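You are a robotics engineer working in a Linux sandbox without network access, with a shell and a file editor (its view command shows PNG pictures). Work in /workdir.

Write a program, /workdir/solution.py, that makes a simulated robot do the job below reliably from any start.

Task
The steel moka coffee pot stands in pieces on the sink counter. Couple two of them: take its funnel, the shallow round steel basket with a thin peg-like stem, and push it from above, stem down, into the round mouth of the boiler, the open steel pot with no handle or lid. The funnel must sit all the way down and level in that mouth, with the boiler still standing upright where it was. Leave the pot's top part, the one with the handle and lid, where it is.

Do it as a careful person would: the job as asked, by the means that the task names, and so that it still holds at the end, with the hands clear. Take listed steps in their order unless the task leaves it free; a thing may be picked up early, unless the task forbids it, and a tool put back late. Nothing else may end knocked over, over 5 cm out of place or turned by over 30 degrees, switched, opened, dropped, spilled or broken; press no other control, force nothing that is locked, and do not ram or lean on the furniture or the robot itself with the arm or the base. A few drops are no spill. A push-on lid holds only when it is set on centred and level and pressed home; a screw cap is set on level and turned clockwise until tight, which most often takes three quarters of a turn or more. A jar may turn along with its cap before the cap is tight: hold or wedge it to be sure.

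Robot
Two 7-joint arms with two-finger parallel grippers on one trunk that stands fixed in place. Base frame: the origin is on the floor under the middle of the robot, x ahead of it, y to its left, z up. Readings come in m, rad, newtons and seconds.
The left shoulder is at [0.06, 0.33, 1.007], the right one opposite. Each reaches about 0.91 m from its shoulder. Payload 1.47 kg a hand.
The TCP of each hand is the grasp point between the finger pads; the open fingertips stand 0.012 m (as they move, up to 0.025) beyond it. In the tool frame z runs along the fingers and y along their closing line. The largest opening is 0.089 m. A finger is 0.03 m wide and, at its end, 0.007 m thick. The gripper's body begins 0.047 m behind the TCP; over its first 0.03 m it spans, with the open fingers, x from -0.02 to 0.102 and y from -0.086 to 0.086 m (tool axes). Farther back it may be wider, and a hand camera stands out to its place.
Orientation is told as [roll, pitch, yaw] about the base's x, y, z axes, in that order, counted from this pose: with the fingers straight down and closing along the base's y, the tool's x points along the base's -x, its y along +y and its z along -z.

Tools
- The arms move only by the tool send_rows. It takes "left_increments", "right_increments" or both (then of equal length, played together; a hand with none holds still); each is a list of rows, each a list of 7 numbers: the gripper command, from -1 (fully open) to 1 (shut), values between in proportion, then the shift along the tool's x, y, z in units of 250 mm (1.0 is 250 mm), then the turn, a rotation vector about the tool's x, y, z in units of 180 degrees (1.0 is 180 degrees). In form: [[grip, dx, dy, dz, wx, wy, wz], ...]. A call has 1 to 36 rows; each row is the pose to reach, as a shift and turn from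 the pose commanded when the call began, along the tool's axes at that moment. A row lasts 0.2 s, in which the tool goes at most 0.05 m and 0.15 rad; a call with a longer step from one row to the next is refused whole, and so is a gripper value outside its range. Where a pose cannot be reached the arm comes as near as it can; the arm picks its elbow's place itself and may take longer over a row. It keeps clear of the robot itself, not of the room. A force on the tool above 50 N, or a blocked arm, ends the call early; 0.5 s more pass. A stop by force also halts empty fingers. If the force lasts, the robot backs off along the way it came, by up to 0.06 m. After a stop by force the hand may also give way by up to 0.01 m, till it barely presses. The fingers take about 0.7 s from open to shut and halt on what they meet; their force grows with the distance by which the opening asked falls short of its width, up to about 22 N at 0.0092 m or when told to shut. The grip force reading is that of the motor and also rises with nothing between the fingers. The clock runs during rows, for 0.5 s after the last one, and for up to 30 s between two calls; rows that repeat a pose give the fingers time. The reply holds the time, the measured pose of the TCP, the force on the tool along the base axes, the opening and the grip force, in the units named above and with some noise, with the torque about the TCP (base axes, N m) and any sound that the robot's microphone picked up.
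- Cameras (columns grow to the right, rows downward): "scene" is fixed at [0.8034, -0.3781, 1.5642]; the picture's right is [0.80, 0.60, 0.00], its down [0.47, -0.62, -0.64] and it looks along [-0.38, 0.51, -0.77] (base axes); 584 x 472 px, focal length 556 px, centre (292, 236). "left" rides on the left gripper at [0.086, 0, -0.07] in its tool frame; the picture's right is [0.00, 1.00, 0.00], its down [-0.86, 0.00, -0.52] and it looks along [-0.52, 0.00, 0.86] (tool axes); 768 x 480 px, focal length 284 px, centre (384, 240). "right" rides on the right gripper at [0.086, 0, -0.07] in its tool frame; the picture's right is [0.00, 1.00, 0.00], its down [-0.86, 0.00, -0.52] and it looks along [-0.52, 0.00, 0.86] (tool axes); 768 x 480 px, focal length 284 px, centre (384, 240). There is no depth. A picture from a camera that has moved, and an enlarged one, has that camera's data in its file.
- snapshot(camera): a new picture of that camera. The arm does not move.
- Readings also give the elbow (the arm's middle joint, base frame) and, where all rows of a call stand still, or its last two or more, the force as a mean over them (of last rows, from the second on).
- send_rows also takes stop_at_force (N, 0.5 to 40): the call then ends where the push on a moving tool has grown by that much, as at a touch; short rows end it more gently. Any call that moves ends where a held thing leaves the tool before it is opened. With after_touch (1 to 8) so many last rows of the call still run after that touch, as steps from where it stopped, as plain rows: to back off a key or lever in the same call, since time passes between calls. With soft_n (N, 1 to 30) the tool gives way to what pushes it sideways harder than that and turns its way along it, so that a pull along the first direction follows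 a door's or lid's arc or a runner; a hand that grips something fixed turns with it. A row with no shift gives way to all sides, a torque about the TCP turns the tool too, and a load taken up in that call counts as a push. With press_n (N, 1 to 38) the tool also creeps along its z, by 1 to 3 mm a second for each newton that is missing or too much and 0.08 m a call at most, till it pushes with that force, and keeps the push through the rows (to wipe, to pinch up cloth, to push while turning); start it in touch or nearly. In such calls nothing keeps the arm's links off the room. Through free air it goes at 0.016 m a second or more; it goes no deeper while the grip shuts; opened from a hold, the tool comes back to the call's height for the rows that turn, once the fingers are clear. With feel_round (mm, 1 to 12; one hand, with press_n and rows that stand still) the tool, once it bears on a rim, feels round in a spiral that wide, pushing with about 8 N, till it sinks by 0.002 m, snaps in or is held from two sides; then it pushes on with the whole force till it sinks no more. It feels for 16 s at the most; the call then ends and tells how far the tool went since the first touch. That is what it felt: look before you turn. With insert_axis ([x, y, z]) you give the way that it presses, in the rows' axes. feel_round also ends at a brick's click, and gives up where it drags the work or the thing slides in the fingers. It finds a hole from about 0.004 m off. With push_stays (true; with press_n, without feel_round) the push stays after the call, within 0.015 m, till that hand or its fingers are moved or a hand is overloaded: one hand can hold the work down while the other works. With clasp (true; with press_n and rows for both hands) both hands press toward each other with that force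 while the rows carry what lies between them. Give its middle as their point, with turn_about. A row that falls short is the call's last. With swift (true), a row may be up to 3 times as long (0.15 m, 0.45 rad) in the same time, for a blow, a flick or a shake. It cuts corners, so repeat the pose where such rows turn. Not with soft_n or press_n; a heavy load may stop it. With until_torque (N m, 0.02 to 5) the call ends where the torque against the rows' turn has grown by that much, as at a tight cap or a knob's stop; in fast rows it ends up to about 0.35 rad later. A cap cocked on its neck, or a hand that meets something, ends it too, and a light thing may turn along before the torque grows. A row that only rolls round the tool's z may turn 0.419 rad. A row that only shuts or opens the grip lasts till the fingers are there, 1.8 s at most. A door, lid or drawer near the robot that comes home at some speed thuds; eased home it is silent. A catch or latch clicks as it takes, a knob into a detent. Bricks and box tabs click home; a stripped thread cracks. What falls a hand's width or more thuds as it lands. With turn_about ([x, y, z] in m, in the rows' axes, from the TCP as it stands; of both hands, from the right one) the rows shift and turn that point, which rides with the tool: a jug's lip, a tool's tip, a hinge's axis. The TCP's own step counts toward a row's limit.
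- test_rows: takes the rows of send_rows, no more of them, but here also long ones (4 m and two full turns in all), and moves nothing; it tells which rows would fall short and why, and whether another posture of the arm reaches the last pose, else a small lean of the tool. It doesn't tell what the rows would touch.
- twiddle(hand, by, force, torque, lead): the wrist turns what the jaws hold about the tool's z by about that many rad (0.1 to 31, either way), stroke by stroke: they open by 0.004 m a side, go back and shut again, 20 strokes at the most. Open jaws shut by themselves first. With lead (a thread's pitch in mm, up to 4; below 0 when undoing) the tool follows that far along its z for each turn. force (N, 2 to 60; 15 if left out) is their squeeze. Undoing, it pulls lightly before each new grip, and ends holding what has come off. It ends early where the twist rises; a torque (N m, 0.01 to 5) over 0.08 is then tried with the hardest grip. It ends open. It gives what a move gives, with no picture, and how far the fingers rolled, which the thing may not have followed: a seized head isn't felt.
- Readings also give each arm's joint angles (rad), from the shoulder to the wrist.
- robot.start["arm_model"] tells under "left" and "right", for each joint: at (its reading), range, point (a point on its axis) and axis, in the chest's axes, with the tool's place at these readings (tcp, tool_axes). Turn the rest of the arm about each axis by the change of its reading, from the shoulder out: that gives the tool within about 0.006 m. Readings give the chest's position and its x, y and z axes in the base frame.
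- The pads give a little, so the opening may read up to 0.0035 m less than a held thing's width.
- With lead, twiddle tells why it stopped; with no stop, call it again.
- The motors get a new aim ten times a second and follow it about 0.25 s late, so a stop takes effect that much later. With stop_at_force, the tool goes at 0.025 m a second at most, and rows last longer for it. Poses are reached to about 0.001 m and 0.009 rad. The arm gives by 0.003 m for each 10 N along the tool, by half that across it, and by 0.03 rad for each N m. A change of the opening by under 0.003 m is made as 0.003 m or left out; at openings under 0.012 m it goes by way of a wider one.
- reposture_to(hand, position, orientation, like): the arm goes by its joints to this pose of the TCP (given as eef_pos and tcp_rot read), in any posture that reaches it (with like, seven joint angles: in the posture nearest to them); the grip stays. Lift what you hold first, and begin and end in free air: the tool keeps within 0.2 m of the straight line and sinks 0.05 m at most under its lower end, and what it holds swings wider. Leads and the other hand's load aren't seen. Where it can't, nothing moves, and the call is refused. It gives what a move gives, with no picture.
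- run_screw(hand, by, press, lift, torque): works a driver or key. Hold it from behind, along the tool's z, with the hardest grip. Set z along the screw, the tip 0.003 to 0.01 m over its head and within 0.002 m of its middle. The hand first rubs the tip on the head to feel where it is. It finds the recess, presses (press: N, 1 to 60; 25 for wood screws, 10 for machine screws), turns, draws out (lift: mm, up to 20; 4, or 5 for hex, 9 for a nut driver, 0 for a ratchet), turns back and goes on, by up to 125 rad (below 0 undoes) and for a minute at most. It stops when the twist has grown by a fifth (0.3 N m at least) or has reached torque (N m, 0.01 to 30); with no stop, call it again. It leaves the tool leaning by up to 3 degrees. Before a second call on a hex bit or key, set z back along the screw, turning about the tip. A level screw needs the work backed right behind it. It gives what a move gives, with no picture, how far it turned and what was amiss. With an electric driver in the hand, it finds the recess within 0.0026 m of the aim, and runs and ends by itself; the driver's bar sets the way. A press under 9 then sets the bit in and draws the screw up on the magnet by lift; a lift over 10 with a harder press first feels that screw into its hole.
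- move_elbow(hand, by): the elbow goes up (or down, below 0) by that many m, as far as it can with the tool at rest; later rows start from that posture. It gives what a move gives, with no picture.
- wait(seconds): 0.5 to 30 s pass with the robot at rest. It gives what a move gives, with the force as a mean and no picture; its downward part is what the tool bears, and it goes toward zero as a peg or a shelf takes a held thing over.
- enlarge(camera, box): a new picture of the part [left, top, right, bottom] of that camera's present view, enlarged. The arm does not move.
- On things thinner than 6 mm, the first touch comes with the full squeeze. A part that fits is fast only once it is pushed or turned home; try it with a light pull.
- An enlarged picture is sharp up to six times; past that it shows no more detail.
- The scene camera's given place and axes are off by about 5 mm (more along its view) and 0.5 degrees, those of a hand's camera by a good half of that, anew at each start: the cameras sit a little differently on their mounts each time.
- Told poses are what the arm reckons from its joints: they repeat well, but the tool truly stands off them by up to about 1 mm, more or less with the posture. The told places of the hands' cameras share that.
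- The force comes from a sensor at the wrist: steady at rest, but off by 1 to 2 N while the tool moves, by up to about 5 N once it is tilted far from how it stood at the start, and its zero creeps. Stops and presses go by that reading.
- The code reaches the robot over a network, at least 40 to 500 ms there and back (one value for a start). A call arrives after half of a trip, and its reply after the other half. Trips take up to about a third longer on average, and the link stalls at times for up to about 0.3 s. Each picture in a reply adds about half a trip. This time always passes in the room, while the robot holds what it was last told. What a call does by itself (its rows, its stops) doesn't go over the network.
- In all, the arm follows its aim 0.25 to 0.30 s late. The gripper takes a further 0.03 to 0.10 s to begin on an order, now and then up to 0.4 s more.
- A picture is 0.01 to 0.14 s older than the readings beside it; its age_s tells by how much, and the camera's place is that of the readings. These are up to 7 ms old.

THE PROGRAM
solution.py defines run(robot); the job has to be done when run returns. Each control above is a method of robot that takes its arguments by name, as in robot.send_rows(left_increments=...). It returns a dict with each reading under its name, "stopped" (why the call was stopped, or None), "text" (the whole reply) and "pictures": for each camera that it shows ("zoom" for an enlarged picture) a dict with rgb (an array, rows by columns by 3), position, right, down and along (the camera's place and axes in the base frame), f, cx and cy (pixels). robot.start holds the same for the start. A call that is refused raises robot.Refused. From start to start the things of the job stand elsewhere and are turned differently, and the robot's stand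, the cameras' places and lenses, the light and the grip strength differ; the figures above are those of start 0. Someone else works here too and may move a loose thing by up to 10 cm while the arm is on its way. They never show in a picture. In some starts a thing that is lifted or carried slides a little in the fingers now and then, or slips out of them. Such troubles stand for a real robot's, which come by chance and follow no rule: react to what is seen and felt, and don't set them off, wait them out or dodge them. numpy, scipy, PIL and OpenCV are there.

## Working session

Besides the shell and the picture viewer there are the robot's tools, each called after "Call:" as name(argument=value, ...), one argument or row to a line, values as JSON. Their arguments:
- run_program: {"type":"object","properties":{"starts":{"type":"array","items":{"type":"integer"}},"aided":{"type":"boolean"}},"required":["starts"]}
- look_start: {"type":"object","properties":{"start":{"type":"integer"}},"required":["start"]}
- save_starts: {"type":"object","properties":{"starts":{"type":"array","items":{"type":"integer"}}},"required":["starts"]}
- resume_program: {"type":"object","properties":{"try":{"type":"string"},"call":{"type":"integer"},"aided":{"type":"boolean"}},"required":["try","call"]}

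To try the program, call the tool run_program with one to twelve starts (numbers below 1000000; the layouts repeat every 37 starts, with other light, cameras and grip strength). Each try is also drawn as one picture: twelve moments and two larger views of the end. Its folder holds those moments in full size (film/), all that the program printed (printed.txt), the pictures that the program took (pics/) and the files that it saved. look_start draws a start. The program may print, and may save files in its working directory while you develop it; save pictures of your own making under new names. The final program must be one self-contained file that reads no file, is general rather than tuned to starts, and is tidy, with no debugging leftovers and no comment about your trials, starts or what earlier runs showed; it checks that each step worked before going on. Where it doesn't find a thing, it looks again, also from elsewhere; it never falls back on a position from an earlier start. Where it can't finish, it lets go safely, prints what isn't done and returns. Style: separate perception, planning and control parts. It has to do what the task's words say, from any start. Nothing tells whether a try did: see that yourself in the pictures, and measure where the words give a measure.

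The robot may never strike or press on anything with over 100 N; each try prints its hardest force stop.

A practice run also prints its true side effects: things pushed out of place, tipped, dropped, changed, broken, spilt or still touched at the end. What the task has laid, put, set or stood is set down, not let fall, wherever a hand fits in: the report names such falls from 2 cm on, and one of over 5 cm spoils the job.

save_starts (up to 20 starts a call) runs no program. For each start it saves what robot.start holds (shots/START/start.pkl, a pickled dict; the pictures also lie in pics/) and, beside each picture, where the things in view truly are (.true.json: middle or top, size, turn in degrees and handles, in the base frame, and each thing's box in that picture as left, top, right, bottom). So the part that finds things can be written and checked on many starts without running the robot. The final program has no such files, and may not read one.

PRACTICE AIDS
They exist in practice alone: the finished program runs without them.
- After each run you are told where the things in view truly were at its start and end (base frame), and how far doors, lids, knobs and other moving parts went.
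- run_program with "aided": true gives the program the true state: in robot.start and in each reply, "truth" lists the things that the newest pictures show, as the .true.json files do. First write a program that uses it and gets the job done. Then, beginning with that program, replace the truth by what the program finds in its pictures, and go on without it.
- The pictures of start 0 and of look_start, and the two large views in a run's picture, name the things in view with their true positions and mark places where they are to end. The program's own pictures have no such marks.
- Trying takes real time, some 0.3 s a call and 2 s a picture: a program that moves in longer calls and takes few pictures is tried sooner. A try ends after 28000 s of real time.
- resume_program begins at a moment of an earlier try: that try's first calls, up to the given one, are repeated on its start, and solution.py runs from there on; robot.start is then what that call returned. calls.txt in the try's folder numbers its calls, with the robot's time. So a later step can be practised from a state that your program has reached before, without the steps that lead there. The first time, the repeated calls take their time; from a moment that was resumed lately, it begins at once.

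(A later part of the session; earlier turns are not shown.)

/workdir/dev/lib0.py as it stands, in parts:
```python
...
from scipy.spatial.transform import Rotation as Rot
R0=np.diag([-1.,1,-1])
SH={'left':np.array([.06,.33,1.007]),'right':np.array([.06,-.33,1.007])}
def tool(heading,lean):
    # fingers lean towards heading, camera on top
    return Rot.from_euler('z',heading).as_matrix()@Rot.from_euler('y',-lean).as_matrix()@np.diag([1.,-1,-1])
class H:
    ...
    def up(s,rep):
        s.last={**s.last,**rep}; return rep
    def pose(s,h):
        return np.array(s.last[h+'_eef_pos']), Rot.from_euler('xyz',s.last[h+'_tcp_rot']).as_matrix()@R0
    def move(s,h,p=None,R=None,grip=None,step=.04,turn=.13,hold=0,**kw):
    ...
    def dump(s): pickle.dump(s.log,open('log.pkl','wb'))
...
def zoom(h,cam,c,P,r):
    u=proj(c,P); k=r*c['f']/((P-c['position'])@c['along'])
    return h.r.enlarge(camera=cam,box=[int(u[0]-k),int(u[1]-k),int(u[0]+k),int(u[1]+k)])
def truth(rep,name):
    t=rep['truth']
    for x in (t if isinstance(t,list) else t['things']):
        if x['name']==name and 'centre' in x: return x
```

Call:
run_program(
  starts=[12,27],
  aided=true,
)

```text
start 12: the program ran to its end; ended at 42 s after 31 calls; force stops 0; side effects: none; picture: runs/007_start12/film.png
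truly, at the start (base frame, m): moka funnel middle [0.665, 0.203, 0.893], turned 180.0 degrees; moka pot middle [0.679, -0.103, 0.895], turned 40.0 degrees; sponge middle [0.581, -0.329, 0.87]; moka lid middle [0.75, -0.25, 0.976], turned to -0.0 degrees (shut 0.0, open 100.0)
truly, at the end (base frame, m): moka funnel middle [0.676, -0.103, 0.897], turned 156.0 degrees; moka pot top [0.679, -0.103, 0.854], turned 40.0 degrees; moka pot middle [0.679, -0.103, 0.895], turned 40.0 degrees; moka lid middle [0.75, -0.25, 0.976], turned to -0.0 degrees (shut 0.0, open 100.0); kettle lid middle [0.884, -0.028, 1.065], turned to -0.0 degrees (shut 0.0, open 82.0); moka top middle [0.775, -0.25, 0.909], turned 0.0 degrees; electric kettle middle [0.889, -0.055, 0.966], turned -80.0 degrees; kettle switch middle [0.902, -0.127, 0.889], turned to 0.0 degrees (shut 0.0, open 14.0); kettle base middle [0.882, -0.024, 0.862], turned -80.0 degrees; blue cloth middle [0.88, -0.025, 0.851], its own corners [[0.777, -0.125, 0.851], [0.974, -0.13, 0.851], [0.98, 0.068, 0.853], [0.783, 0.074, 0.851]], 100% lying open; sponge middle [0.581, -0.329, 0.87]; kettle base cord middle [0.959, -0.238, 0.876]; immersion heater middle [0.748, -0.43, 0.867], turned 180.0 degrees; coffee bean jar lid middle [0.56, -0.71, 0.964], turned -90.0 degrees; coffee bean jar middle [0.56, -0.71, 0.909], turned -90.0 degrees
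truly, parts that move: moka lid turns from 0 (shut) to 100 (open) degrees: -0 at the start, -0 to -0 on the way, -0 at the end; kettle lid turns from 0 (shut) to 82 (open) degrees: -0 at the start, -0 to -0 on the way, -0 at the end; kettle switch turns from 0 (shut) to 14 (open) degrees: 0 at the start, 0 to 0 on the way, 0 at the end
r at [ 0.3008 -0.499   1.1503] F [-0.2, 0.1, 0.0] w 0.0887 0.0 
l at [0.3921 0.2414 1.1662] F [-0.5, 0.0, -0.2] w 0.0887 0.0 
l at [0.6647 0.2024 1.0397] F [-0.4, -0.1, -0.1] w 0.0887 0.1 
     [0.665, 0.203, 0.893] 0 180.0 ([0.679, -0.103, 0.895], 0, 40.0)
l at [0.6645 0.2035 0.9326] F [-0.1, -0.1, 0.2] w 0.0887 0.0 
l at [0.6653 0.2032 0.933 ] F [-0.4, -0.1, 0.2] w 0.0705 27.8 
     [0.665, 0.203, 0.893] 0 180.0 ([0.679, -0.103, 0.895], 0, 40.0)
l at [0.6644 0.203  1.0587] F [0.0, -0.2, -0.1] w 0.0705 27.5 
     [0.664, 0.203, 1.019] 0 180.0 ([0.679, -0.103, 0.895], 0, 40.0)
l at [ 0.6789 -0.1032  1.0582] F [-0.2, 0.1, 0.0] w 0.0705 27.8 
     [0.679, -0.103, 1.018] 0 157.0 ([0.679, -0.103, 0.895], 0, 40.0)
l at [ 0.6781 -0.1043  0.9692] F [-0.1, 0.2, -0.3] w 0.0705 27.7 
     [0.678, -0.104, 0.93] 1 157.0 ([0.679, -0.103, 0.895], 0, 40.0)
l at [ 0.6789 -0.1038  0.9639] F [-0.2, -0.2, 0.9] w 0.0705 27.6 stopped in row 5 (left hand): the force on the tool changed by as much
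     [0.679, -0.104, 0.924] 1 157.0 ([0.679, -0.103, 0.895], 0, 40.0)
l at [ 0.6788 -0.1036  0.9643] F [0.0, -0.4, -0.2] w 0.0705 28.0 
l at [ 0.6788 -0.1035  0.9647] F [0.1, 0.2, 0.3] w 0.0884 0.1 
bow: [-0.0407, -0.555, 1.174]
left joints allow a turn about the tool's z of: [3.491, -3.665]
chest position: [-0.0001, -0.0001, 1.0072]
chest axes: [[1.0, 0.0, 0.0], [0.0, 1.0, 0.0], [0.0, 0.0, 1.0]]
     [0.677, -0.103, 0.897] 0 156.0 ([0.679, -0.103, 0.895], 0, 40.0)
l at [ 0.6794 -0.1028  1.0195] F [-0.2, 0.2, -0.1] w 0.0884 0.0 
l at [ 0.6791 -0.103   1.0204] F [-0.5, 0.1, 0.2] w 0.0 21.4 
l at [ 0.6793 -0.1028  0.9752] F [-0.6, -0.1, 0.0] w 0.0 21.1 
l at [ 0.679  -0.1038  0.9446] F [0.0, 0.3, 1.0] w 0.0 20.9 stopped in row 15 (left hand): the force on the tool changed by as muc
     [0.677, -0.103, 0.897] 0 156.0 ([0.679, -0.103, 0.895], 0, 40.0)
l at [ 0.679  -0.1024  1.0401] F [0.1, 0.4, 0.2] w 0.0 21.4 
l at [ 0.6789 -0.1026  1.0402] F [0.1, 0.6, 0.3] w 0.0887 0.0 
     [0.676, -0.103, 0.897] 0 156.0 ([0.679, -0.103, 0.895], 0, 40.0)

start 27: the program ran to its end; ended at 33 s after 31 calls; force stops 0; side effects: none; picture: runs/007_start27/film.png
truly, at the start (base frame, m): moka funnel middle [0.673, 0.112, 0.893], turned 15.0 degrees; moka pot middle [0.702, -0.072, 0.895], turned 104.0 degrees
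truly, at the end (base frame, m): moka funnel middle [0.703, -0.07, 0.897], turned 1.0 degrees; moka pot top [0.702, -0.072, 0.854], turned 104.0 degrees; moka pot middle [0.702, -0.072, 0.895], turned 104.0 degrees; kettle lid middle [0.884, -0.178, 1.065], turned to -0.0 degrees (shut 0.0, open 82.0); electric kettle middle [0.889, -0.205, 0.966], turned -80.0 degrees; kettle base middle [0.882, -0.174, 0.862], turned -80.0 degrees; blue cloth middle [0.88, -0.175, 0.851], its own corners [[0.777, -0.275, 0.851], [0.974, -0.28, 0.851], [0.98, -0.082, 0.853], [0.783, -0.076, 0.851]], 100% lying open; kettle switch middle [0.902, -0.277, 0.889], turned to 0.0 degrees (shut 0.0, open 14.0); moka lid middle [0.75, -0.4, 0.976], turned to -0.0 degrees (shut 0.0, open 100.0); moka top middle [0.775, -0.4, 0.909], turned 0.0 degrees; sponge middle [0.581, -0.479, 0.87]; kettle base cord middle [0.959, -0.388, 0.876]
truly, parts that move: kettle lid turns from 0 (shut) to 82 (open) degrees: -0 at the start, -0 to -0 on the way, -0 at the end; kettle switch turns from 0 (shut) to 14 (open) degrees: 0 at the start, 0 to 0 on the way, 0 at the end; moka lid turns from 0 (shut) to 100 (open) degrees: -0 at the start, -0 to -0 on the way, -0 at the end
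r at [ 0.3001 -0.5002  1.1497] F [0.3, 0.4, 0.0] w 0.0889 0.0 
l at [0.4814 0.2181 1.0705] F [0.1, 0.0, -0.1] w 0.0889 0.0 
l at [0.6735 0.1116 1.0399] F [0.4, 1.0, 2.5] w 0.0889 0.1 
     [0.673, 0.112, 0.893] 0 15.0 ([0.702, -0.072, 0.895], 0, 104.0)
l at [0.6727 0.1123 0.9333] F [0.0, 0.7, 2.4] w 0.0889 0.0 
l at [0.6727 0.1124 0.9336] F [0.1, 0.8, 2.5] w 0.0707 28.0 
     [0.673, 0.112, 0.893] 0 15.0 ([0.702, -0.072, 0.895], 0, 104.0)
l at [0.6729 0.1129 1.0581] F [0.2, 0.4, 1.9] w 0.0707 28.0 
     [0.673, 0.112, 1.018] 0 15.0 ([0.702, -0.072, 0.895], 0, 104.0)
l at [ 0.7022 -0.0723  1.0586] F [0.3, 1.2, 1.8] w 0.0707 27.9 
     [0.703, -0.073, 1.018] 1 3.0 ([0.702, -0.072, 0.895], 0, 104.0)
l at [ 0.7009 -0.0718  0.9709] F [-0.1, 0.6, 2.1] w 0.0707 27.6 
     [0.701, -0.072, 0.93] 1 3.0 ([0.702, -0.072, 0.895], 0, 104.0)
l at [ 0.7008 -0.072   0.9638] F [-0.1, 0.7, 3.3] w 0.0707 28.0 stopped in row 4 (left hand): the force on the tool changed by as much
     [0.701, -0.072, 0.923] 1 3.0 ([0.702, -0.072, 0.895], 0, 104.0)
l at [ 0.7007 -0.0719  0.9642] F [-0.1, 0.8, 1.9] w 0.0707 27.5 
l at [ 0.7008 -0.0718  0.9643] F [-0.1, 0.8, 2.3] w 0.0889 0.0 
t_elbow: [-0.0431, -0.5532, 1.175]
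left joints allow a turn about the tool's z of: [3.491, -3.491]
chest position: [0.0, 0.0002, 1.0072]
chest axes: [[1.0, 0.0, 0.0], [0.0, 1.0, 0.0], [0.0, 0.0, 1.0]]
     [0.703, -0.07, 0.897] 0 1.0 ([0.702, -0.072, 0.895], 0, 104.0)
l at [ 0.7022 -0.0715  1.0196] F [-0.2, 0.7, 2.1] w 0.0889 0.1 
l at [ 0.7024 -0.0715  1.0206] F [-0.3, 0.7, 2.2] w 0.0 22.8 
l at [ 0.701  -0.0723  0.975 ] F [0.0, 0.9, 2.4] w 0.0 23.0 
l at [ 0.7031 -0.0726  0.9446] F [0.0, 0.7, 2.9] w 0.0 23.1 stopped in row 15 (left hand): the force on the tool changed by as muc
     [0.703, -0.07, 0.897] 1 1.0 ([0.702, -0.072, 0.895], 0, 104.0)
l at [ 0.7024 -0.0712  1.0395] F [0.0, 0.5, 2.0] w 0.0 22.6 
l at [ 0.7014 -0.0715  1.0398] F [-0.1, 0.8, 2.0] w 0.0889 0.2 
     [0.703, -0.07, 0.897] 0 1.0 ([0.702, -0.072, 0.895], 0, 104.0)
```

```bash
cd /workdir; ls runs; for d in $(ls -d runs/* | tail -2); do grep -E "^(l at|    )" $d/printed.txt | tail -n +3; done
```

```text
003_start0
004_start0
005_start0
006_start0
007_start12
007_start27
     [0.665, 0.203, 0.893] 0 180.0 ([0.679, -0.103, 0.895], 0, 40.0)
l at [0.6645 0.2035 0.9326] F [-0.1, -0.1, 0.2] w 0.0887 0.0 
l at [0.6653 0.2032 0.933 ] F [-0.4, -0.1, 0.2] w 0.0705 27.8 
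     [0.665, 0.203, 0.893] 0 180.0 ([0.679, -0.103, 0.895], 0, 40.0)
l at [0.6644 0.203  1.0587] F [0.0, -0.2, -0.1] w 0.0705 27.5 
     [0.664, 0.203, 1.019] 0 180.0 ([0.679, -0.103, 0.895], 0, 40.0)
l at [ 0.6789 -0.1032  1.0582] F [-0.2, 0.1, 0.0] w 0.0705 27.8 
     [0.679, -0.103, 1.018] 0 157.0 ([0.679, -0.103, 0.895], 0, 40.0)
l at [ 0.6781 -0.1043  0.9692] F [-0.1, 0.2, -0.3] w 0.0705 27.7 
     [0.678, -0.104, 0.93] 1 157.0 ([0.679, -0.103, 0.895], 0, 40.0)
l at [ 0.6789 -0.1038  0.9639] F [-0.2, -0.2, 0.9] w 0.0705 27.6 stopped in row 5 (left hand): the force on the tool changed by as much
     [0.679, -0.104, 0.924] 1 157.0 ([0.679, -0.103, 0.895], 0, 40.0)
l at [ 0.6788 -0.1036  0.9643] F [0.0, -0.4, -0.2] w 0.0705 28.0 
l at [ 0.6788 -0.1035  0.9647] F [0.1, 0.2, 0.3] w 0.0884 0.1 
     [0.677, -0.103, 0.897] 0 156.0 ([0.679, -0.103, 0.895], 0, 40.0)
l at [ 0.6794 -0.1028  1.0195] F [-0.2, 0.2, -0.1] w 0.0884 0.0 
l at [ 0.6791 -0.103   1.0204] F [-0.5, 0.1, 0.2] w 0.0 21.4 
l at [ 0.6793 -0.1028  0.9752] F [-0.6, -0.1, 0.0] w 0.0 21.1 
l at [ 0.679  -0.1038  0.9446] F [0.0, 0.3, 1.0] w 0.0 20.9 stopped in row 15 (left hand): the force on the tool changed by as muc
     [0.677, -0.103, 0.897] 0 156.0 ([0.679, -0.103, 0.895], 0, 40.0)
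l at [ 0.679  -0.1024  1.0401] F [0.1, 0.4, 0.2] w 0.0 21.4 
l at [ 0.6789 -0.1026  1.0402] F [0.1, 0.6, 0.3] w 0.0887 0.0 
     [0.676, -0.103, 0.897] 0 156.0 ([0.679, -0.103, 0.895], 0, 40.0)
     [0.673, 0.112, 0.893] 0 15.0 ([0.702, -0.072, 0.895], 0, 104.0)
l at [0.6727 0.1123 0.9333] F [0.0, 0.7, 2.4] w 0.0889 0.0 
l at [0.6727 0.1124 0.9336] F [0.1, 0.8, 2.5] w 0.0707 28.0 
     [0.673, 0.112, 0.893] 0 15.0 ([0.702, -0.072, 0.895], 0, 104.0)
l at [0.6729 0.1129 1.0581] F [0.2, 0.4, 1.9] w 0.0707 28.0 
     [0.673, 0.112, 1.018] 0 15.0 ([0.702, -0.072, 0.895], 0, 104.0)
l at [ 0.7022 -0.0723  1.0586] F [0.3, 1.2, 1.8] w 0.0707 27.9 
     [0.703, -0.073, 1.018] 1 3.0 ([0.702, -0.072, 0.895], 0, 104.0)
l at [ 0.7009 -0.0718  0.9709] F [-0.1, 0.6, 2.1] w 0.0707 27.6 
     [0.701, -0.072, 0.93] 1 3.0 ([0.702, -0.072, 0.895], 0, 104.0)
l at [ 0.7008 -0.072   0.9638] F [-0.1, 0.7, 3.3] w 0.0707 28.0 stopped in row 4 (left hand): the force on the tool changed by as much
     [0.701, -0.072, 0.923] 1 3.0 ([0.702, -0.072, 0.895], 0, 104.0)
l at [ 0.7007 -0.0719  0.9642] F [-0.1, 0.8, 1.9] w 0.0707 27.5 
l at [ 0.7008 -0.0718  0.9643] F [-0.1, 0.8, 2.3] w 0.0889 0.0 
     [0.703, -0.07, 0.897] 0 1.0 ([0.702, -0.072, 0.895], 0, 104.0)
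l at [ 0.7022 -0.0715  1.0196] F [-0.2, 0.7, 2.1] w 0.0889 0.1 
l at [ 0.7024 -0.0715  1.0206] F [-0.3, 0.7, 2.2] w 0.0 22.8 
l at [ 0.701  -0.0723  0.975 ] F [0.0, 0.9, 2.4] w 0.0 23.0 
l at [ 0.7031 -0.0726  0.9446] F [0.0, 0.7, 2.9] w 0.0 23.1 stopped in row 15 (left hand): the force on the tool changed by as muc
     [0.703, -0.07, 0.897] 1 1.0 ([0.702, -0.072, 0.895], 0, 104.0)
l at [ 0.7024 -0.0712  1.0395] F [0.0, 0.5, 2.0] w 0.0 22.6 
l at [ 0.7014 -0.0715  1.0398] F [-0.1, 0.8, 2.0] w 0.0889 0.2 
     [0.703, -0.07, 0.897] 0 1.0 ([0.702, -0.072, 0.895], 0, 104.0)
```

```bash
cd /workdir; cat > dev/e5.py <<'E'
from scipy.spatial.transform import Slerp
def rows_for(h,a,way,step=.04,turn=.13):
    p0,Ra=h.pose(a); p,R=p0,Ra; rows=[]
    for q,Q in way:
        q=np.array(q,float); w=Rot.from_matrix(R.T@Q).as_rotvec()
        n=max(1,int(np.ceil(max(np.linalg.norm(q-p)/step,np.linalg.norm(w)/turn))))
        for k in range(1,n+1):
            Rk=R@Rot.from_rotvec(w*k/n).as_matrix()
            rows.append([float(x) for x in [h.grip[a],*(Ra.T@(p+(q-p)*k/n-p0)/.25),*(Rot.from_matrix(Ra.T@Rk).as_rotvec()/np.pi)]])
        p,R=q,Q
    return rows
def both(h,ways):
    rr={a:rows_for(h,a,w) for a,w in ways.items()}; n=max(map(len,rr.values()))
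    r=h.up(h.r.send_rows(**{a+'_increments':v+[v[-1]]*(n-len(v)) for a,v in rr.items()}))
    for a in ways:
        e=np.linalg.norm(h.pose(a)[0]-ways[a][-1][0])
        print('both',a,round(e,4),h.last[a+'_joint angles'],r['stopped'],[l for l in r['text'].split('\n') if 'reach' in l])
def slack(a,p,R):
    q=p-.247*R[:,2]-SH[a]; al=q@R[:,2]; rad=np.linalg.norm(q-al*R[:,2])
    return .649-np.hypot(al,rad-.076)
def bearing(a,p): return np.arctan2(p[1]-SH[a][1],p[0]-SH[a][0])
def work(h,robot):
    def T(r,tag):
        t=truth(r,'moka funnel'); b=truth(r,'moka pot'); print('   T',tag,t and (t['centre'],t['tilt'],t['yaw']),b and (b['centre'],b['tilt'],b['yaw']))
        return t and np.array(t['centre']), b and np.array(b['centre'])
    def shots(n,cam,targets):
        r=robot.snapshot(camera=cam); h.log.append((n,r,dict(h.last,pictures=None))); F,B=T(r,n)
        for k in targets:
            P={'F':F,'B':B}[k]
            if P is None: continue
            try: h.log.append((n+k,zoom(h,cam,r['pictures'][cam],P+[0,0,.04],.065),dict(h.last,pictures=None)))
            except robot.Refused as e: print('refused',e)
        return F,B
    h.log.append(('start',robot.start,None))
    sg={a:np.sign(h.last[a+'_joint angles'][6])*(1 if a=='left' else -1) for a in SH}
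    ready={a:np.array([.42,np.sign(SH[a][1])*.25,1.18]) for a in SH}
    both(h,{a:[((h.pose(a)[0]+ready[a])/2,tool(sg[a]*np.pi/2,0))] for a in SH})
    both(h,{a:[(ready[a],tool(-np.sign(SH[a][1])*.3,np.radians(50)))] for a in SH})
    for c in ['left','right','scene']:
        f,b=shots('survey_'+c,c,'FB')
        if f is not None: F=f
        if b is not None: B=b
    best=None
    for lean in np.radians(np.arange(35,71,5)):
        s={a:min(slack(a,np.array([P[0],P[1],z]),tool(bearing(a,P),lean)) for P,z in [(F,1.02),(B,1.055)]) for a in SH}
        a=max(s,key=s.get)
        if s[a]>.02: break
    print('arm',a,'lean',np.degrees(lean),s)
    o='left' if a=='right' else 'right'
    both(h,{o:[([.36,np.sign(SH[o][1])*.48,1.18],tool(0,np.radians(35)))]})
    low=.018*np.cos(lean)+.015*np.sin(lean); fwd=.018*np.sin(lean)-.015*np.cos(lean)+.002
    def over(P,z):
        hd=bearing(a,P); return np.array([P[0]-fwd*np.cos(hd),P[1]-fwd*np.sin(hd),z]),tool(hd,lean)
    zg=.936-.023+low
    h.move(a,*over(F,1.02)); print(h.last[a+'_joint angles'])
    F,b=shots('lookF',a,'F')
    h.move(a,*over(F,.98),step=.02); F,b=shots('preF',a,'')
    h.move(a,*over(F,zg),step=.015,hold=1); shots('atF',a,'')
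    h.move(a,grip=1)
    r=h.move(a,*over(F,zg+.105),step=.02); T(r,'lifted')
    if not r['stopped']:
        d=(F-B)/np.linalg.norm(F-B)
        r=h.move(a,*over(B+d*.12,zg+.105),step=.03); T(r,'carried')
    if r['stopped'] or h.last[a+'_gripper_width']<.05:
        print('DROPPED'); h.move(a,h.pose(a)[0]*[1,1,0]+[0,0,1.06]); h.move(a,grip=-1); shots('dropped',a,'F'); shots('dropped_scene','scene','F'); return
    f,b=shots('lookB',a,'FB'); B=B if b is None else b
    r=h.move(a,*over(B,zg+.105),step=.03); print(h.last[a+'_joint angles'])
    f,b=shots('overB',a,''); shots('overB_scene','scene','')
    print('SLIDE',round(zg+.105-(zg-.893)-f[2],4))
    if r['stopped']: print('DROPPED'); return
    off=h.pose(a)[0]-f
    r=h.move(a,np.array([B[0],B[1],.93])+off,step=.015)
    r=h.move(a,np.array([B[0],B[1],.893])+off,step=.003,stop_at_force=3); T(r,'touch')
    h.move(a,h.pose(a)[0]+[0,0,.001]); h.move(a,grip=-1)
    h.move(a,*over(B,1.03),step=.02); shots('done',a,'B')
def run(robot):
    h=H(robot)
    try: work(h,robot)
    finally:
        for n,r,_ in h.log:
            for p in r.get('pictures',{}).values(): p['rgb']=cv2.imencode('.png',p['rgb'])[1]
        h.dump()
    print('.'*3000)
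E
sed -i "s/    print('.'\*3000)//" dev/e5.py
cat dev/lib0.py dev/e5.py > solution.py
```

```text
(no output)
```

Call:
run_program(
  starts=[4,34,30],
  aided=true,
)

```text
start 4: the program crashed; ended at 7 s after 8 calls; force stops 0; side effects: none; picture: runs/008_start4/film.png
truly, at the start (base frame, m): moka funnel middle [0.907, 0.181, 0.893], turned -90.0 degrees
truly, at the end (base frame, m): moka funnel middle [0.907, 0.181, 0.893], turned -90.0 degrees; sponge middle [0.631, -0.329, 0.87]; moka lid middle [0.8, -0.25, 0.976], turned to -0.0 degrees (shut 0.0, open 100.0)
truly, parts that move: moka lid turns from 0 (shut) to 100 (open) degrees: -0 at the start, -0 to -0 on the way, -0 at the end
both left 0.0004 [0.977, -0.445, -0.532, 1.909, -0.223, 1.621, -1.094] None []
both right 0.0003 [0.543, -0.295, -0.093, 1.733, -0.026, 1.7, -1.121] None []
both left 0.0012 [0.433, -0.997, -0.171, 2.58, -0.199, 0.681, 0.073] None []
both right 0.0004 [0.145, -0.974, 0.026, 2.573, 0.185, 0.686, -0.216] None []
   T survey_left ([0.907, 0.181, 0.893], 0, -90.0) None
   T survey_right ([0.907, 0.181, 0.893], 0, -90.0) None
refused -34 is not a number from 0 to 480
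   T survey_scene ([0.907, 0.181, 0.893], 0, -90.0) None
Traceback (most recent call last):
  File "solution.py", line 118, in run
    try: work(h,robot)
         ~~~~^^^^^^^^^
  File "solution.py", line 85, in work
    s={a:min(slack(a,np.array([P[0],P[1],z]),tool(bearing(a,P),lean)) for P,z in [(F,1.02),(B,1.055)]) for a in SH}
                                                                                            ^
UnboundLocalError: cannot access local variable 'B' where it is not associated with a value

start 34: the program ran to its end; ended at 38 s after 35 calls; force stops 0; side effects: none; picture: runs/008_start34/film.png
truly, at the start (base frame, m): moka funnel middle [0.758, 0.088, 0.893], turned 20.0 degrees; moka pot top [0.748, -0.3, 0.854], turned 82.0 degrees; moka pot middle [0.748, -0.3, 0.895], turned 82.0 degrees; sponge middle [0.631, -0.529, 0.87]; front right burner knob middle [0.496, 0.835, 0.785], turned to 0.0 degrees (shut 0.0, open 160.0)
truly, at the end (base frame, m): moka funnel middle [0.748, -0.301, 0.897], turned -20.0 degrees; moka pot top [0.748, -0.3, 0.854], turned 83.0 degrees; moka pot middle [0.748, -0.3, 0.895], turned 83.0 degrees; moka lid middle [0.8, -0.45, 0.976], turned to -0.0 degrees (shut 0.0, open 100.0); kettle lid middle [0.934, -0.228, 1.065], turned to -0.0 degrees (shut 0.0, open 82.0); moka top middle [0.825, -0.45, 0.909], turned 0.0 degrees; electric kettle middle [0.939, -0.255, 0.966], turned -80.0 degrees; kettle switch middle [0.952, -0.327, 0.889], turned to 0.0 degrees (shut 0.0, open 14.0); kettle base middle [0.932, -0.224, 0.862], turned -80.0 degrees; blue cloth middle [0.93, -0.225, 0.851], its own corners [[0.827, -0.325, 0.851], [1.024, -0.33, 0.851], [1.03, -0.132, 0.853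], [0.833, -0.126, 0.851]], 100% lying open; sponge middle [0.631, -0.529, 0.87]; kettle base cord middle [1.009, -0.438, 0.876]; immersion heater middle [0.798, -0.63, 0.867], turned 180.0 degrees
truly, parts that move: front right burner knob turns from 0 (shut) to 160 (open) degrees: 0 at the start, 0 to 0 on the way, 0 at the end; sink tap turns from 0 (shut) to 120 (open) degrees: 0 at the start, 0 to 0 on the way, 0 at the end; kettle lid turns from 0 (shut) to 82 (open) degrees: -0 at the start, -0 to -0 on the way, -0 at the end; moka lid turns from 0 (shut) to 100 (open) degrees: -0 at the start, -0 to -0 on the way, -0 at the end; kettle switch turns from 0 (shut) to 14 (open) degrees: 0 at the start, 0 to 0 on the way, 0 at the end
t 0.0006 [-0.476, -0.401, 0.197, 1.923, 0.072, 1.611, 1.281] None []
both right 0.0007 [0.997, -0.433, -0.548, 1.939, -0.222, 1.581, -1.084] None []
both left 0.0011 [0.264, -0.984, -0.056, 2.585, 0.042, 0.665, -0.112] None []
both right 0.0005 [0.445, -0.998, -0.182, 2.581, -0.209, 0.674, 0.077] None []
   T survey_left ([0.758, 0.088, 0.893], 0, 20.0) ([0.748, -0.3, 0.895], 0, 82.0)
   T survey_right ([0.758, 0.088, 0.893], 0, 20.0) ([0.748, -0.3, 0.895], 0, 82.0)
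   T survey_scene ([0.758, 0.088, 0.893], 0, 20.0) ([0.748, -0.3, 0.895], 0, 82.0)
arm right lean 40.0 {'left': np.float64(-0.09124671393923622), 'right': np.float64(0.03300229432777846)}
both left 0.0009 [0.014, -0.953, -0.379, 2.327, -0.145, 1.147, -0.281] None []
r at [0.7565 0.0864 1.0202] F [0.5, -0.6, 0.8] w 0.0887 0.2 
[0.578, 0.785, -0.063, 1.058, 0.063, 0.604, -0.024]
   T lookF ([0.758, 0.088, 0.893], 0, 20.0) ([0.748, -0.3, 0.895], 0, 82.0)
r at [0.756  0.0866 0.9785] F [0.6, -0.6, 0.7] w 0.0887 0.0 
   T preF ([0.758, 0.088, 0.893], 0, 20.0) ([0.748, -0.3, 0.895], 0, 82.0)
r at [0.7561 0.0866 0.9366] F [0.6, -0.4, 0.6] w 0.0887 0.1 
   T atF ([0.758, 0.088, 0.893], 0, 20.0) ([0.748, -0.3, 0.895], 0, 82.0)
r at [0.7562 0.0867 0.937 ] F [0.5, -0.5, 0.7] w 0.0705 27.9 
r at [0.7566 0.0871 1.0413] F [0.5, -0.6, 0.5] w 0.0688 26.7 
   T lifted ([0.759, 0.089, 0.997], 1, 15.0) ([0.748, -0.3, 0.895], 0, 82.0)
r at [ 0.748  -0.1786  1.0418] F [1.3, -0.6, 0.1] w 0.0688 27.3 
   T carried ([0.751, -0.178, 0.997], 1, -4.0) ([0.748, -0.3, 0.895], 0, 82.0)
   T lookB ([0.751, -0.178, 0.997], 1, -4.0) ([0.748, -0.3, 0.895], 0, 82.0)
refused 498 is not a number from 0 to 480
r at [ 0.7457 -0.3016  1.0417] F [1.5, -0.1, -0.4] w 0.0688 27.4 
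[0.281, 0.286, -0.26, 1.78, 0.162, 0.389, -0.11]
   T overB ([0.749, -0.301, 0.997], 1, -14.0) ([0.748, -0.3, 0.895], 0, 82.0)
   T overB_scene ([0.749, -0.301, 0.997], 1, -14.0) ([0.748, -0.3, 0.895], 0, 82.0)
SLIDE 0.001
r at [ 0.7444 -0.301   0.9745] F [1.5, -0.3, -0.3] w 0.0688 27.2 
r at [ 0.745  -0.3006  0.9649] F [1.9, -0.4, 0.9] w 0.0688 27.6 stopped in row 6 (right hand): the force on the tool changed by as muc
   T touch ([0.748, -0.3, 0.921], 1, -14.0) ([0.748, -0.3, 0.895], 0, 83.0)
r at [ 0.7448 -0.3006  0.9652] F [1.7, -0.4, -0.2] w 0.0688 27.0 
r at [ 0.7449 -0.3006  0.9655] F [1.5, -0.4, 0.1] w 0.0887 0.1 
r at [ 0.7459 -0.3005  1.0307] F [1.6, -0.6, -0.2] w 0.0887 0.0 
   T done ([0.748, -0.301, 0.897], 1, -20.0) ([0.748, -0.3, 0.895], 0, 83.0)

start 30: the program ran to its end; ended at 33 s after 35 calls; force stops 0; side effects: none; picture: runs/008_start30/film.png
truly, at the start (base frame, m): moka funnel middle [0.595, 0.02, 0.893], turned -70.0 degrees; moka pot middle [0.432, -0.042, 0.895], turned 163.0 degrees; kettle lid middle [0.634, -0.228, 1.065], turned to -0.0 degrees (shut 0.0, open 82.0); sink tap middle [0.653, 0.31, 1.053], turned to 0.0 degrees (shut 0.0, open 120.0); electric kettle middle [0.639, -0.255, 0.966], turned -80.0 degrees; moka lid middle [0.5, -0.45, 0.976], turned to -0.0 degrees (shut 0.0, open 100.0); kettle base middle [0.632, -0.224, 0.862], turned -80.0 degrees; blue cloth middle [0.63, -0.225, 0.851], its own corners [[0.527, -0.325, 0.851], [0.724, -0.33, 0.851], [0.73, -0.132, 0.853], [0.533, -0.126, 0.851]], 100% lying open; kettle switch middle [0.652, -0.327, 0.889], turned to 0.0 degrees (shut 0.0, open 14.0); moka top middle [0.525, -0.45, 0.909], turned 0.0 degrees
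truly, at the end (base frame, m): moka funnel middle [0.433, -0.042, 0.897], turned -83.0 degrees; moka pot top [0.432, -0.042, 0.854], turned 163.0 degrees; moka pot middle [0.432, -0.042, 0.895], turned 163.0 degrees; moka lid middle [0.5, -0.45, 0.976], turned to -0.0 degrees (shut 0.0, open 100.0); kettle lid middle [0.634, -0.228, 1.065], turned to -0.0 degrees (shut 0.0, open 82.0); electric kettle middle [0.639, -0.255, 0.966], turned -80.0 degrees; sponge middle [0.331, -0.529, 0.87]; kettle base middle [0.632, -0.224, 0.862], turned -80.0 degrees; blue cloth middle [0.63, -0.225, 0.851], its own corners [[0.527, -0.325, 0.851], [0.724, -0.33, 0.851], [0.73, -0.132, 0.853], [0.533, -0.126, 0.851]], 100% lying open; moka top middle [0.525, -0.45, 0.909], turned 0.0 degrees; immersion heater middle [0.498, -0.63, 0.867], turned 180.0 degrees; kettle switch middle [0.652, -0.327, 0.889], turned to 0.0 degrees (shut 0.0, open 14.0); water jug middle [0.466, -0.75, 0.925], turned 0.0 degrees; sink tap middle [0.653, 0.31, 1.053], turned to 0.0 degrees (shut 0.0, open 120.0)
truly, parts that move: kettle lid turns from 0 (shut) to 82 (open) degrees: -0 at the start, -0 to -0 on the way, -0 at the end; sink tap turns from 0 (shut) to 120 (open) degrees: 0 at the start, 0 to 0 on the way, 0 at the end; moka lid turns from 0 (shut) to 100 (open) degrees: -0 at the start, -0 to -0 on the way, -0 at the end; kettle switch turns from 0 (shut) to 14 (open) degrees: 0 at the start, 0 to 0 on the way, 0 at the end
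ght 0.0006 [0.688, -0.36, -0.222, 1.859, -0.075, 1.63, -1.098] None []
both left 0.0005 [0.267, -0.977, -0.059, 2.58, 0.028, 0.672, -0.103] None []
both right 0.0007 [0.258, -0.976, -0.052, 2.576, 0.038, 0.674, -0.11] None []
   T survey_left ([0.595, 0.02, 0.893], 0, -70.0) ([0.432, -0.042, 0.895], 0, 163.0)
   T survey_right ([0.595, 0.02, 0.893], 0, -70.0) ([0.432, -0.042, 0.895], 0, 163.0)
   T survey_scene ([0.595, 0.02, 0.893], 0, -70.0) ([0.432, -0.042, 0.895], 0, 163.0)
arm left lean 35.0 {'left': np.float64(0.20042697869157167), 'right': np.float64(0.18096567587899448)}
both right 0.0012 [0.012, -0.963, -0.377, 2.337, -0.147, 1.134, -0.288] None []
l at [0.5964 0.0197 1.0204] F [1.2, 1.6, -0.7] w 0.0888 0.1 
[0.363, 0.11, 0.164, 2.014, -0.03, 0.41, 0.021]
   T lookF ([0.595, 0.02, 0.893], 0, -70.0) ([0.432, -0.042, 0.895], 0, 163.0)
l at [0.5946 0.0206 0.9793] F [0.9, 1.7, -0.6] w 0.0888 0.0 
   T preF ([0.595, 0.02, 0.893], 0, -70.0) ([0.432, -0.042, 0.895], 0, 163.0)
l at [0.5942 0.0205 0.9372] F [0.9, 1.7, -0.5] w 0.0888 0.0 
   T atF ([0.595, 0.02, 0.893], 0, -70.0) ([0.432, -0.042, 0.895], 0, 163.0)
l at [0.5948 0.0201 0.9373] F [0.7, 1.8, -0.7] w 0.0716 27.1 
l at [0.5948 0.0207 1.0415] F [1.3, 1.7, -1.0] w 0.0716 28.2 
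   T lifted ([0.595, 0.02, 0.997], 1, -69.0) ([0.432, -0.042, 0.895], 0, 163.0)
l at [5.4390e-01 7.0000e-04 1.0404e+00] F [0.9, 1.9, -1.2] w 0.0716 27.4 
   T carried ([0.544, 0.001, 0.996], 0, -74.0) ([0.432, -0.042, 0.895], 0, 163.0)
   T lookB ([0.544, 0.0, 0.996], 0, -74.0) ([0.432, -0.042, 0.895], 0, 163.0)
refused 505 is not a number from 0 to 480
refused 485 is not a number from 0 to 480
l at [ 0.4319 -0.0409  1.0417] F [1.3, 1.8, -0.8] w 0.0716 27.8 
[0.504, -0.234, 0.272, 2.318, 0.145, 0.44, -0.108]
   T overB ([0.432, -0.042, 0.998], 0, -85.0) ([0.432, -0.042, 0.895], 0, 163.0)
   T overB_scene ([0.432, -0.042, 0.998], 0, -85.0) ([0.432, -0.042, 0.895], 0, 163.0)
SLIDE 0.0
l at [ 0.432  -0.0414  0.9742] F [1.0, 1.9, -0.5] w 0.0716 27.8 
l at [ 0.4321 -0.0412  0.963 ] F [1.1, 1.5, 0.0] w 0.0716 27.4 stopped in row 7 (left hand): the force on the tool changed by as much
   T touch ([0.432, -0.042, 0.919], 0, -84.0) ([0.432, -0.042, 0.895], 0, 163.0)
l at [ 0.432  -0.0411  0.9635] F [1.2, 1.6, -0.9] w 0.0716 27.9 
l at [ 0.4321 -0.0413  0.9638] F [1.1, 1.6, -0.6] w 0.0884 0.1 
l at [ 0.4318 -0.0419  1.03  ] F [0.9, 1.5, -0.9] w 0.0884 0.0 
   T done ([0.431, -0.043, 0.897], 1, -83.0) ([0.432, -0.042, 0.895], 0, 163.0)
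```

```bash
cd /workdir; python3 - <<'E'
s=open('dev/lib0.py').read()
s=s.replace("R0=np.diag","_out=open('trace.txt','w') if __name__!='lib0' else None\nnp.set_printoptions(suppress=True)\n_print=print\ndef print(*a): _print(*a,file=_out,flush=True)\nR0=np.diag")
s=s.replace("box=[int(u[0]-k),int(u[1]-k),int(u[0]+k),int(u[1]+k)]","box=[max(0,int(u[0]-k)),max(0,int(u[1]-k)),min(c['rgb'].shape[1],int(u[0]+k)),min(c['rgb'].shape[0],int(u[1]+k))]")
open('dev/lib0.py','w').write(s)
E
cat dev/lib0.py dev/e5.py > solution.py
```

```text
(no output)
```

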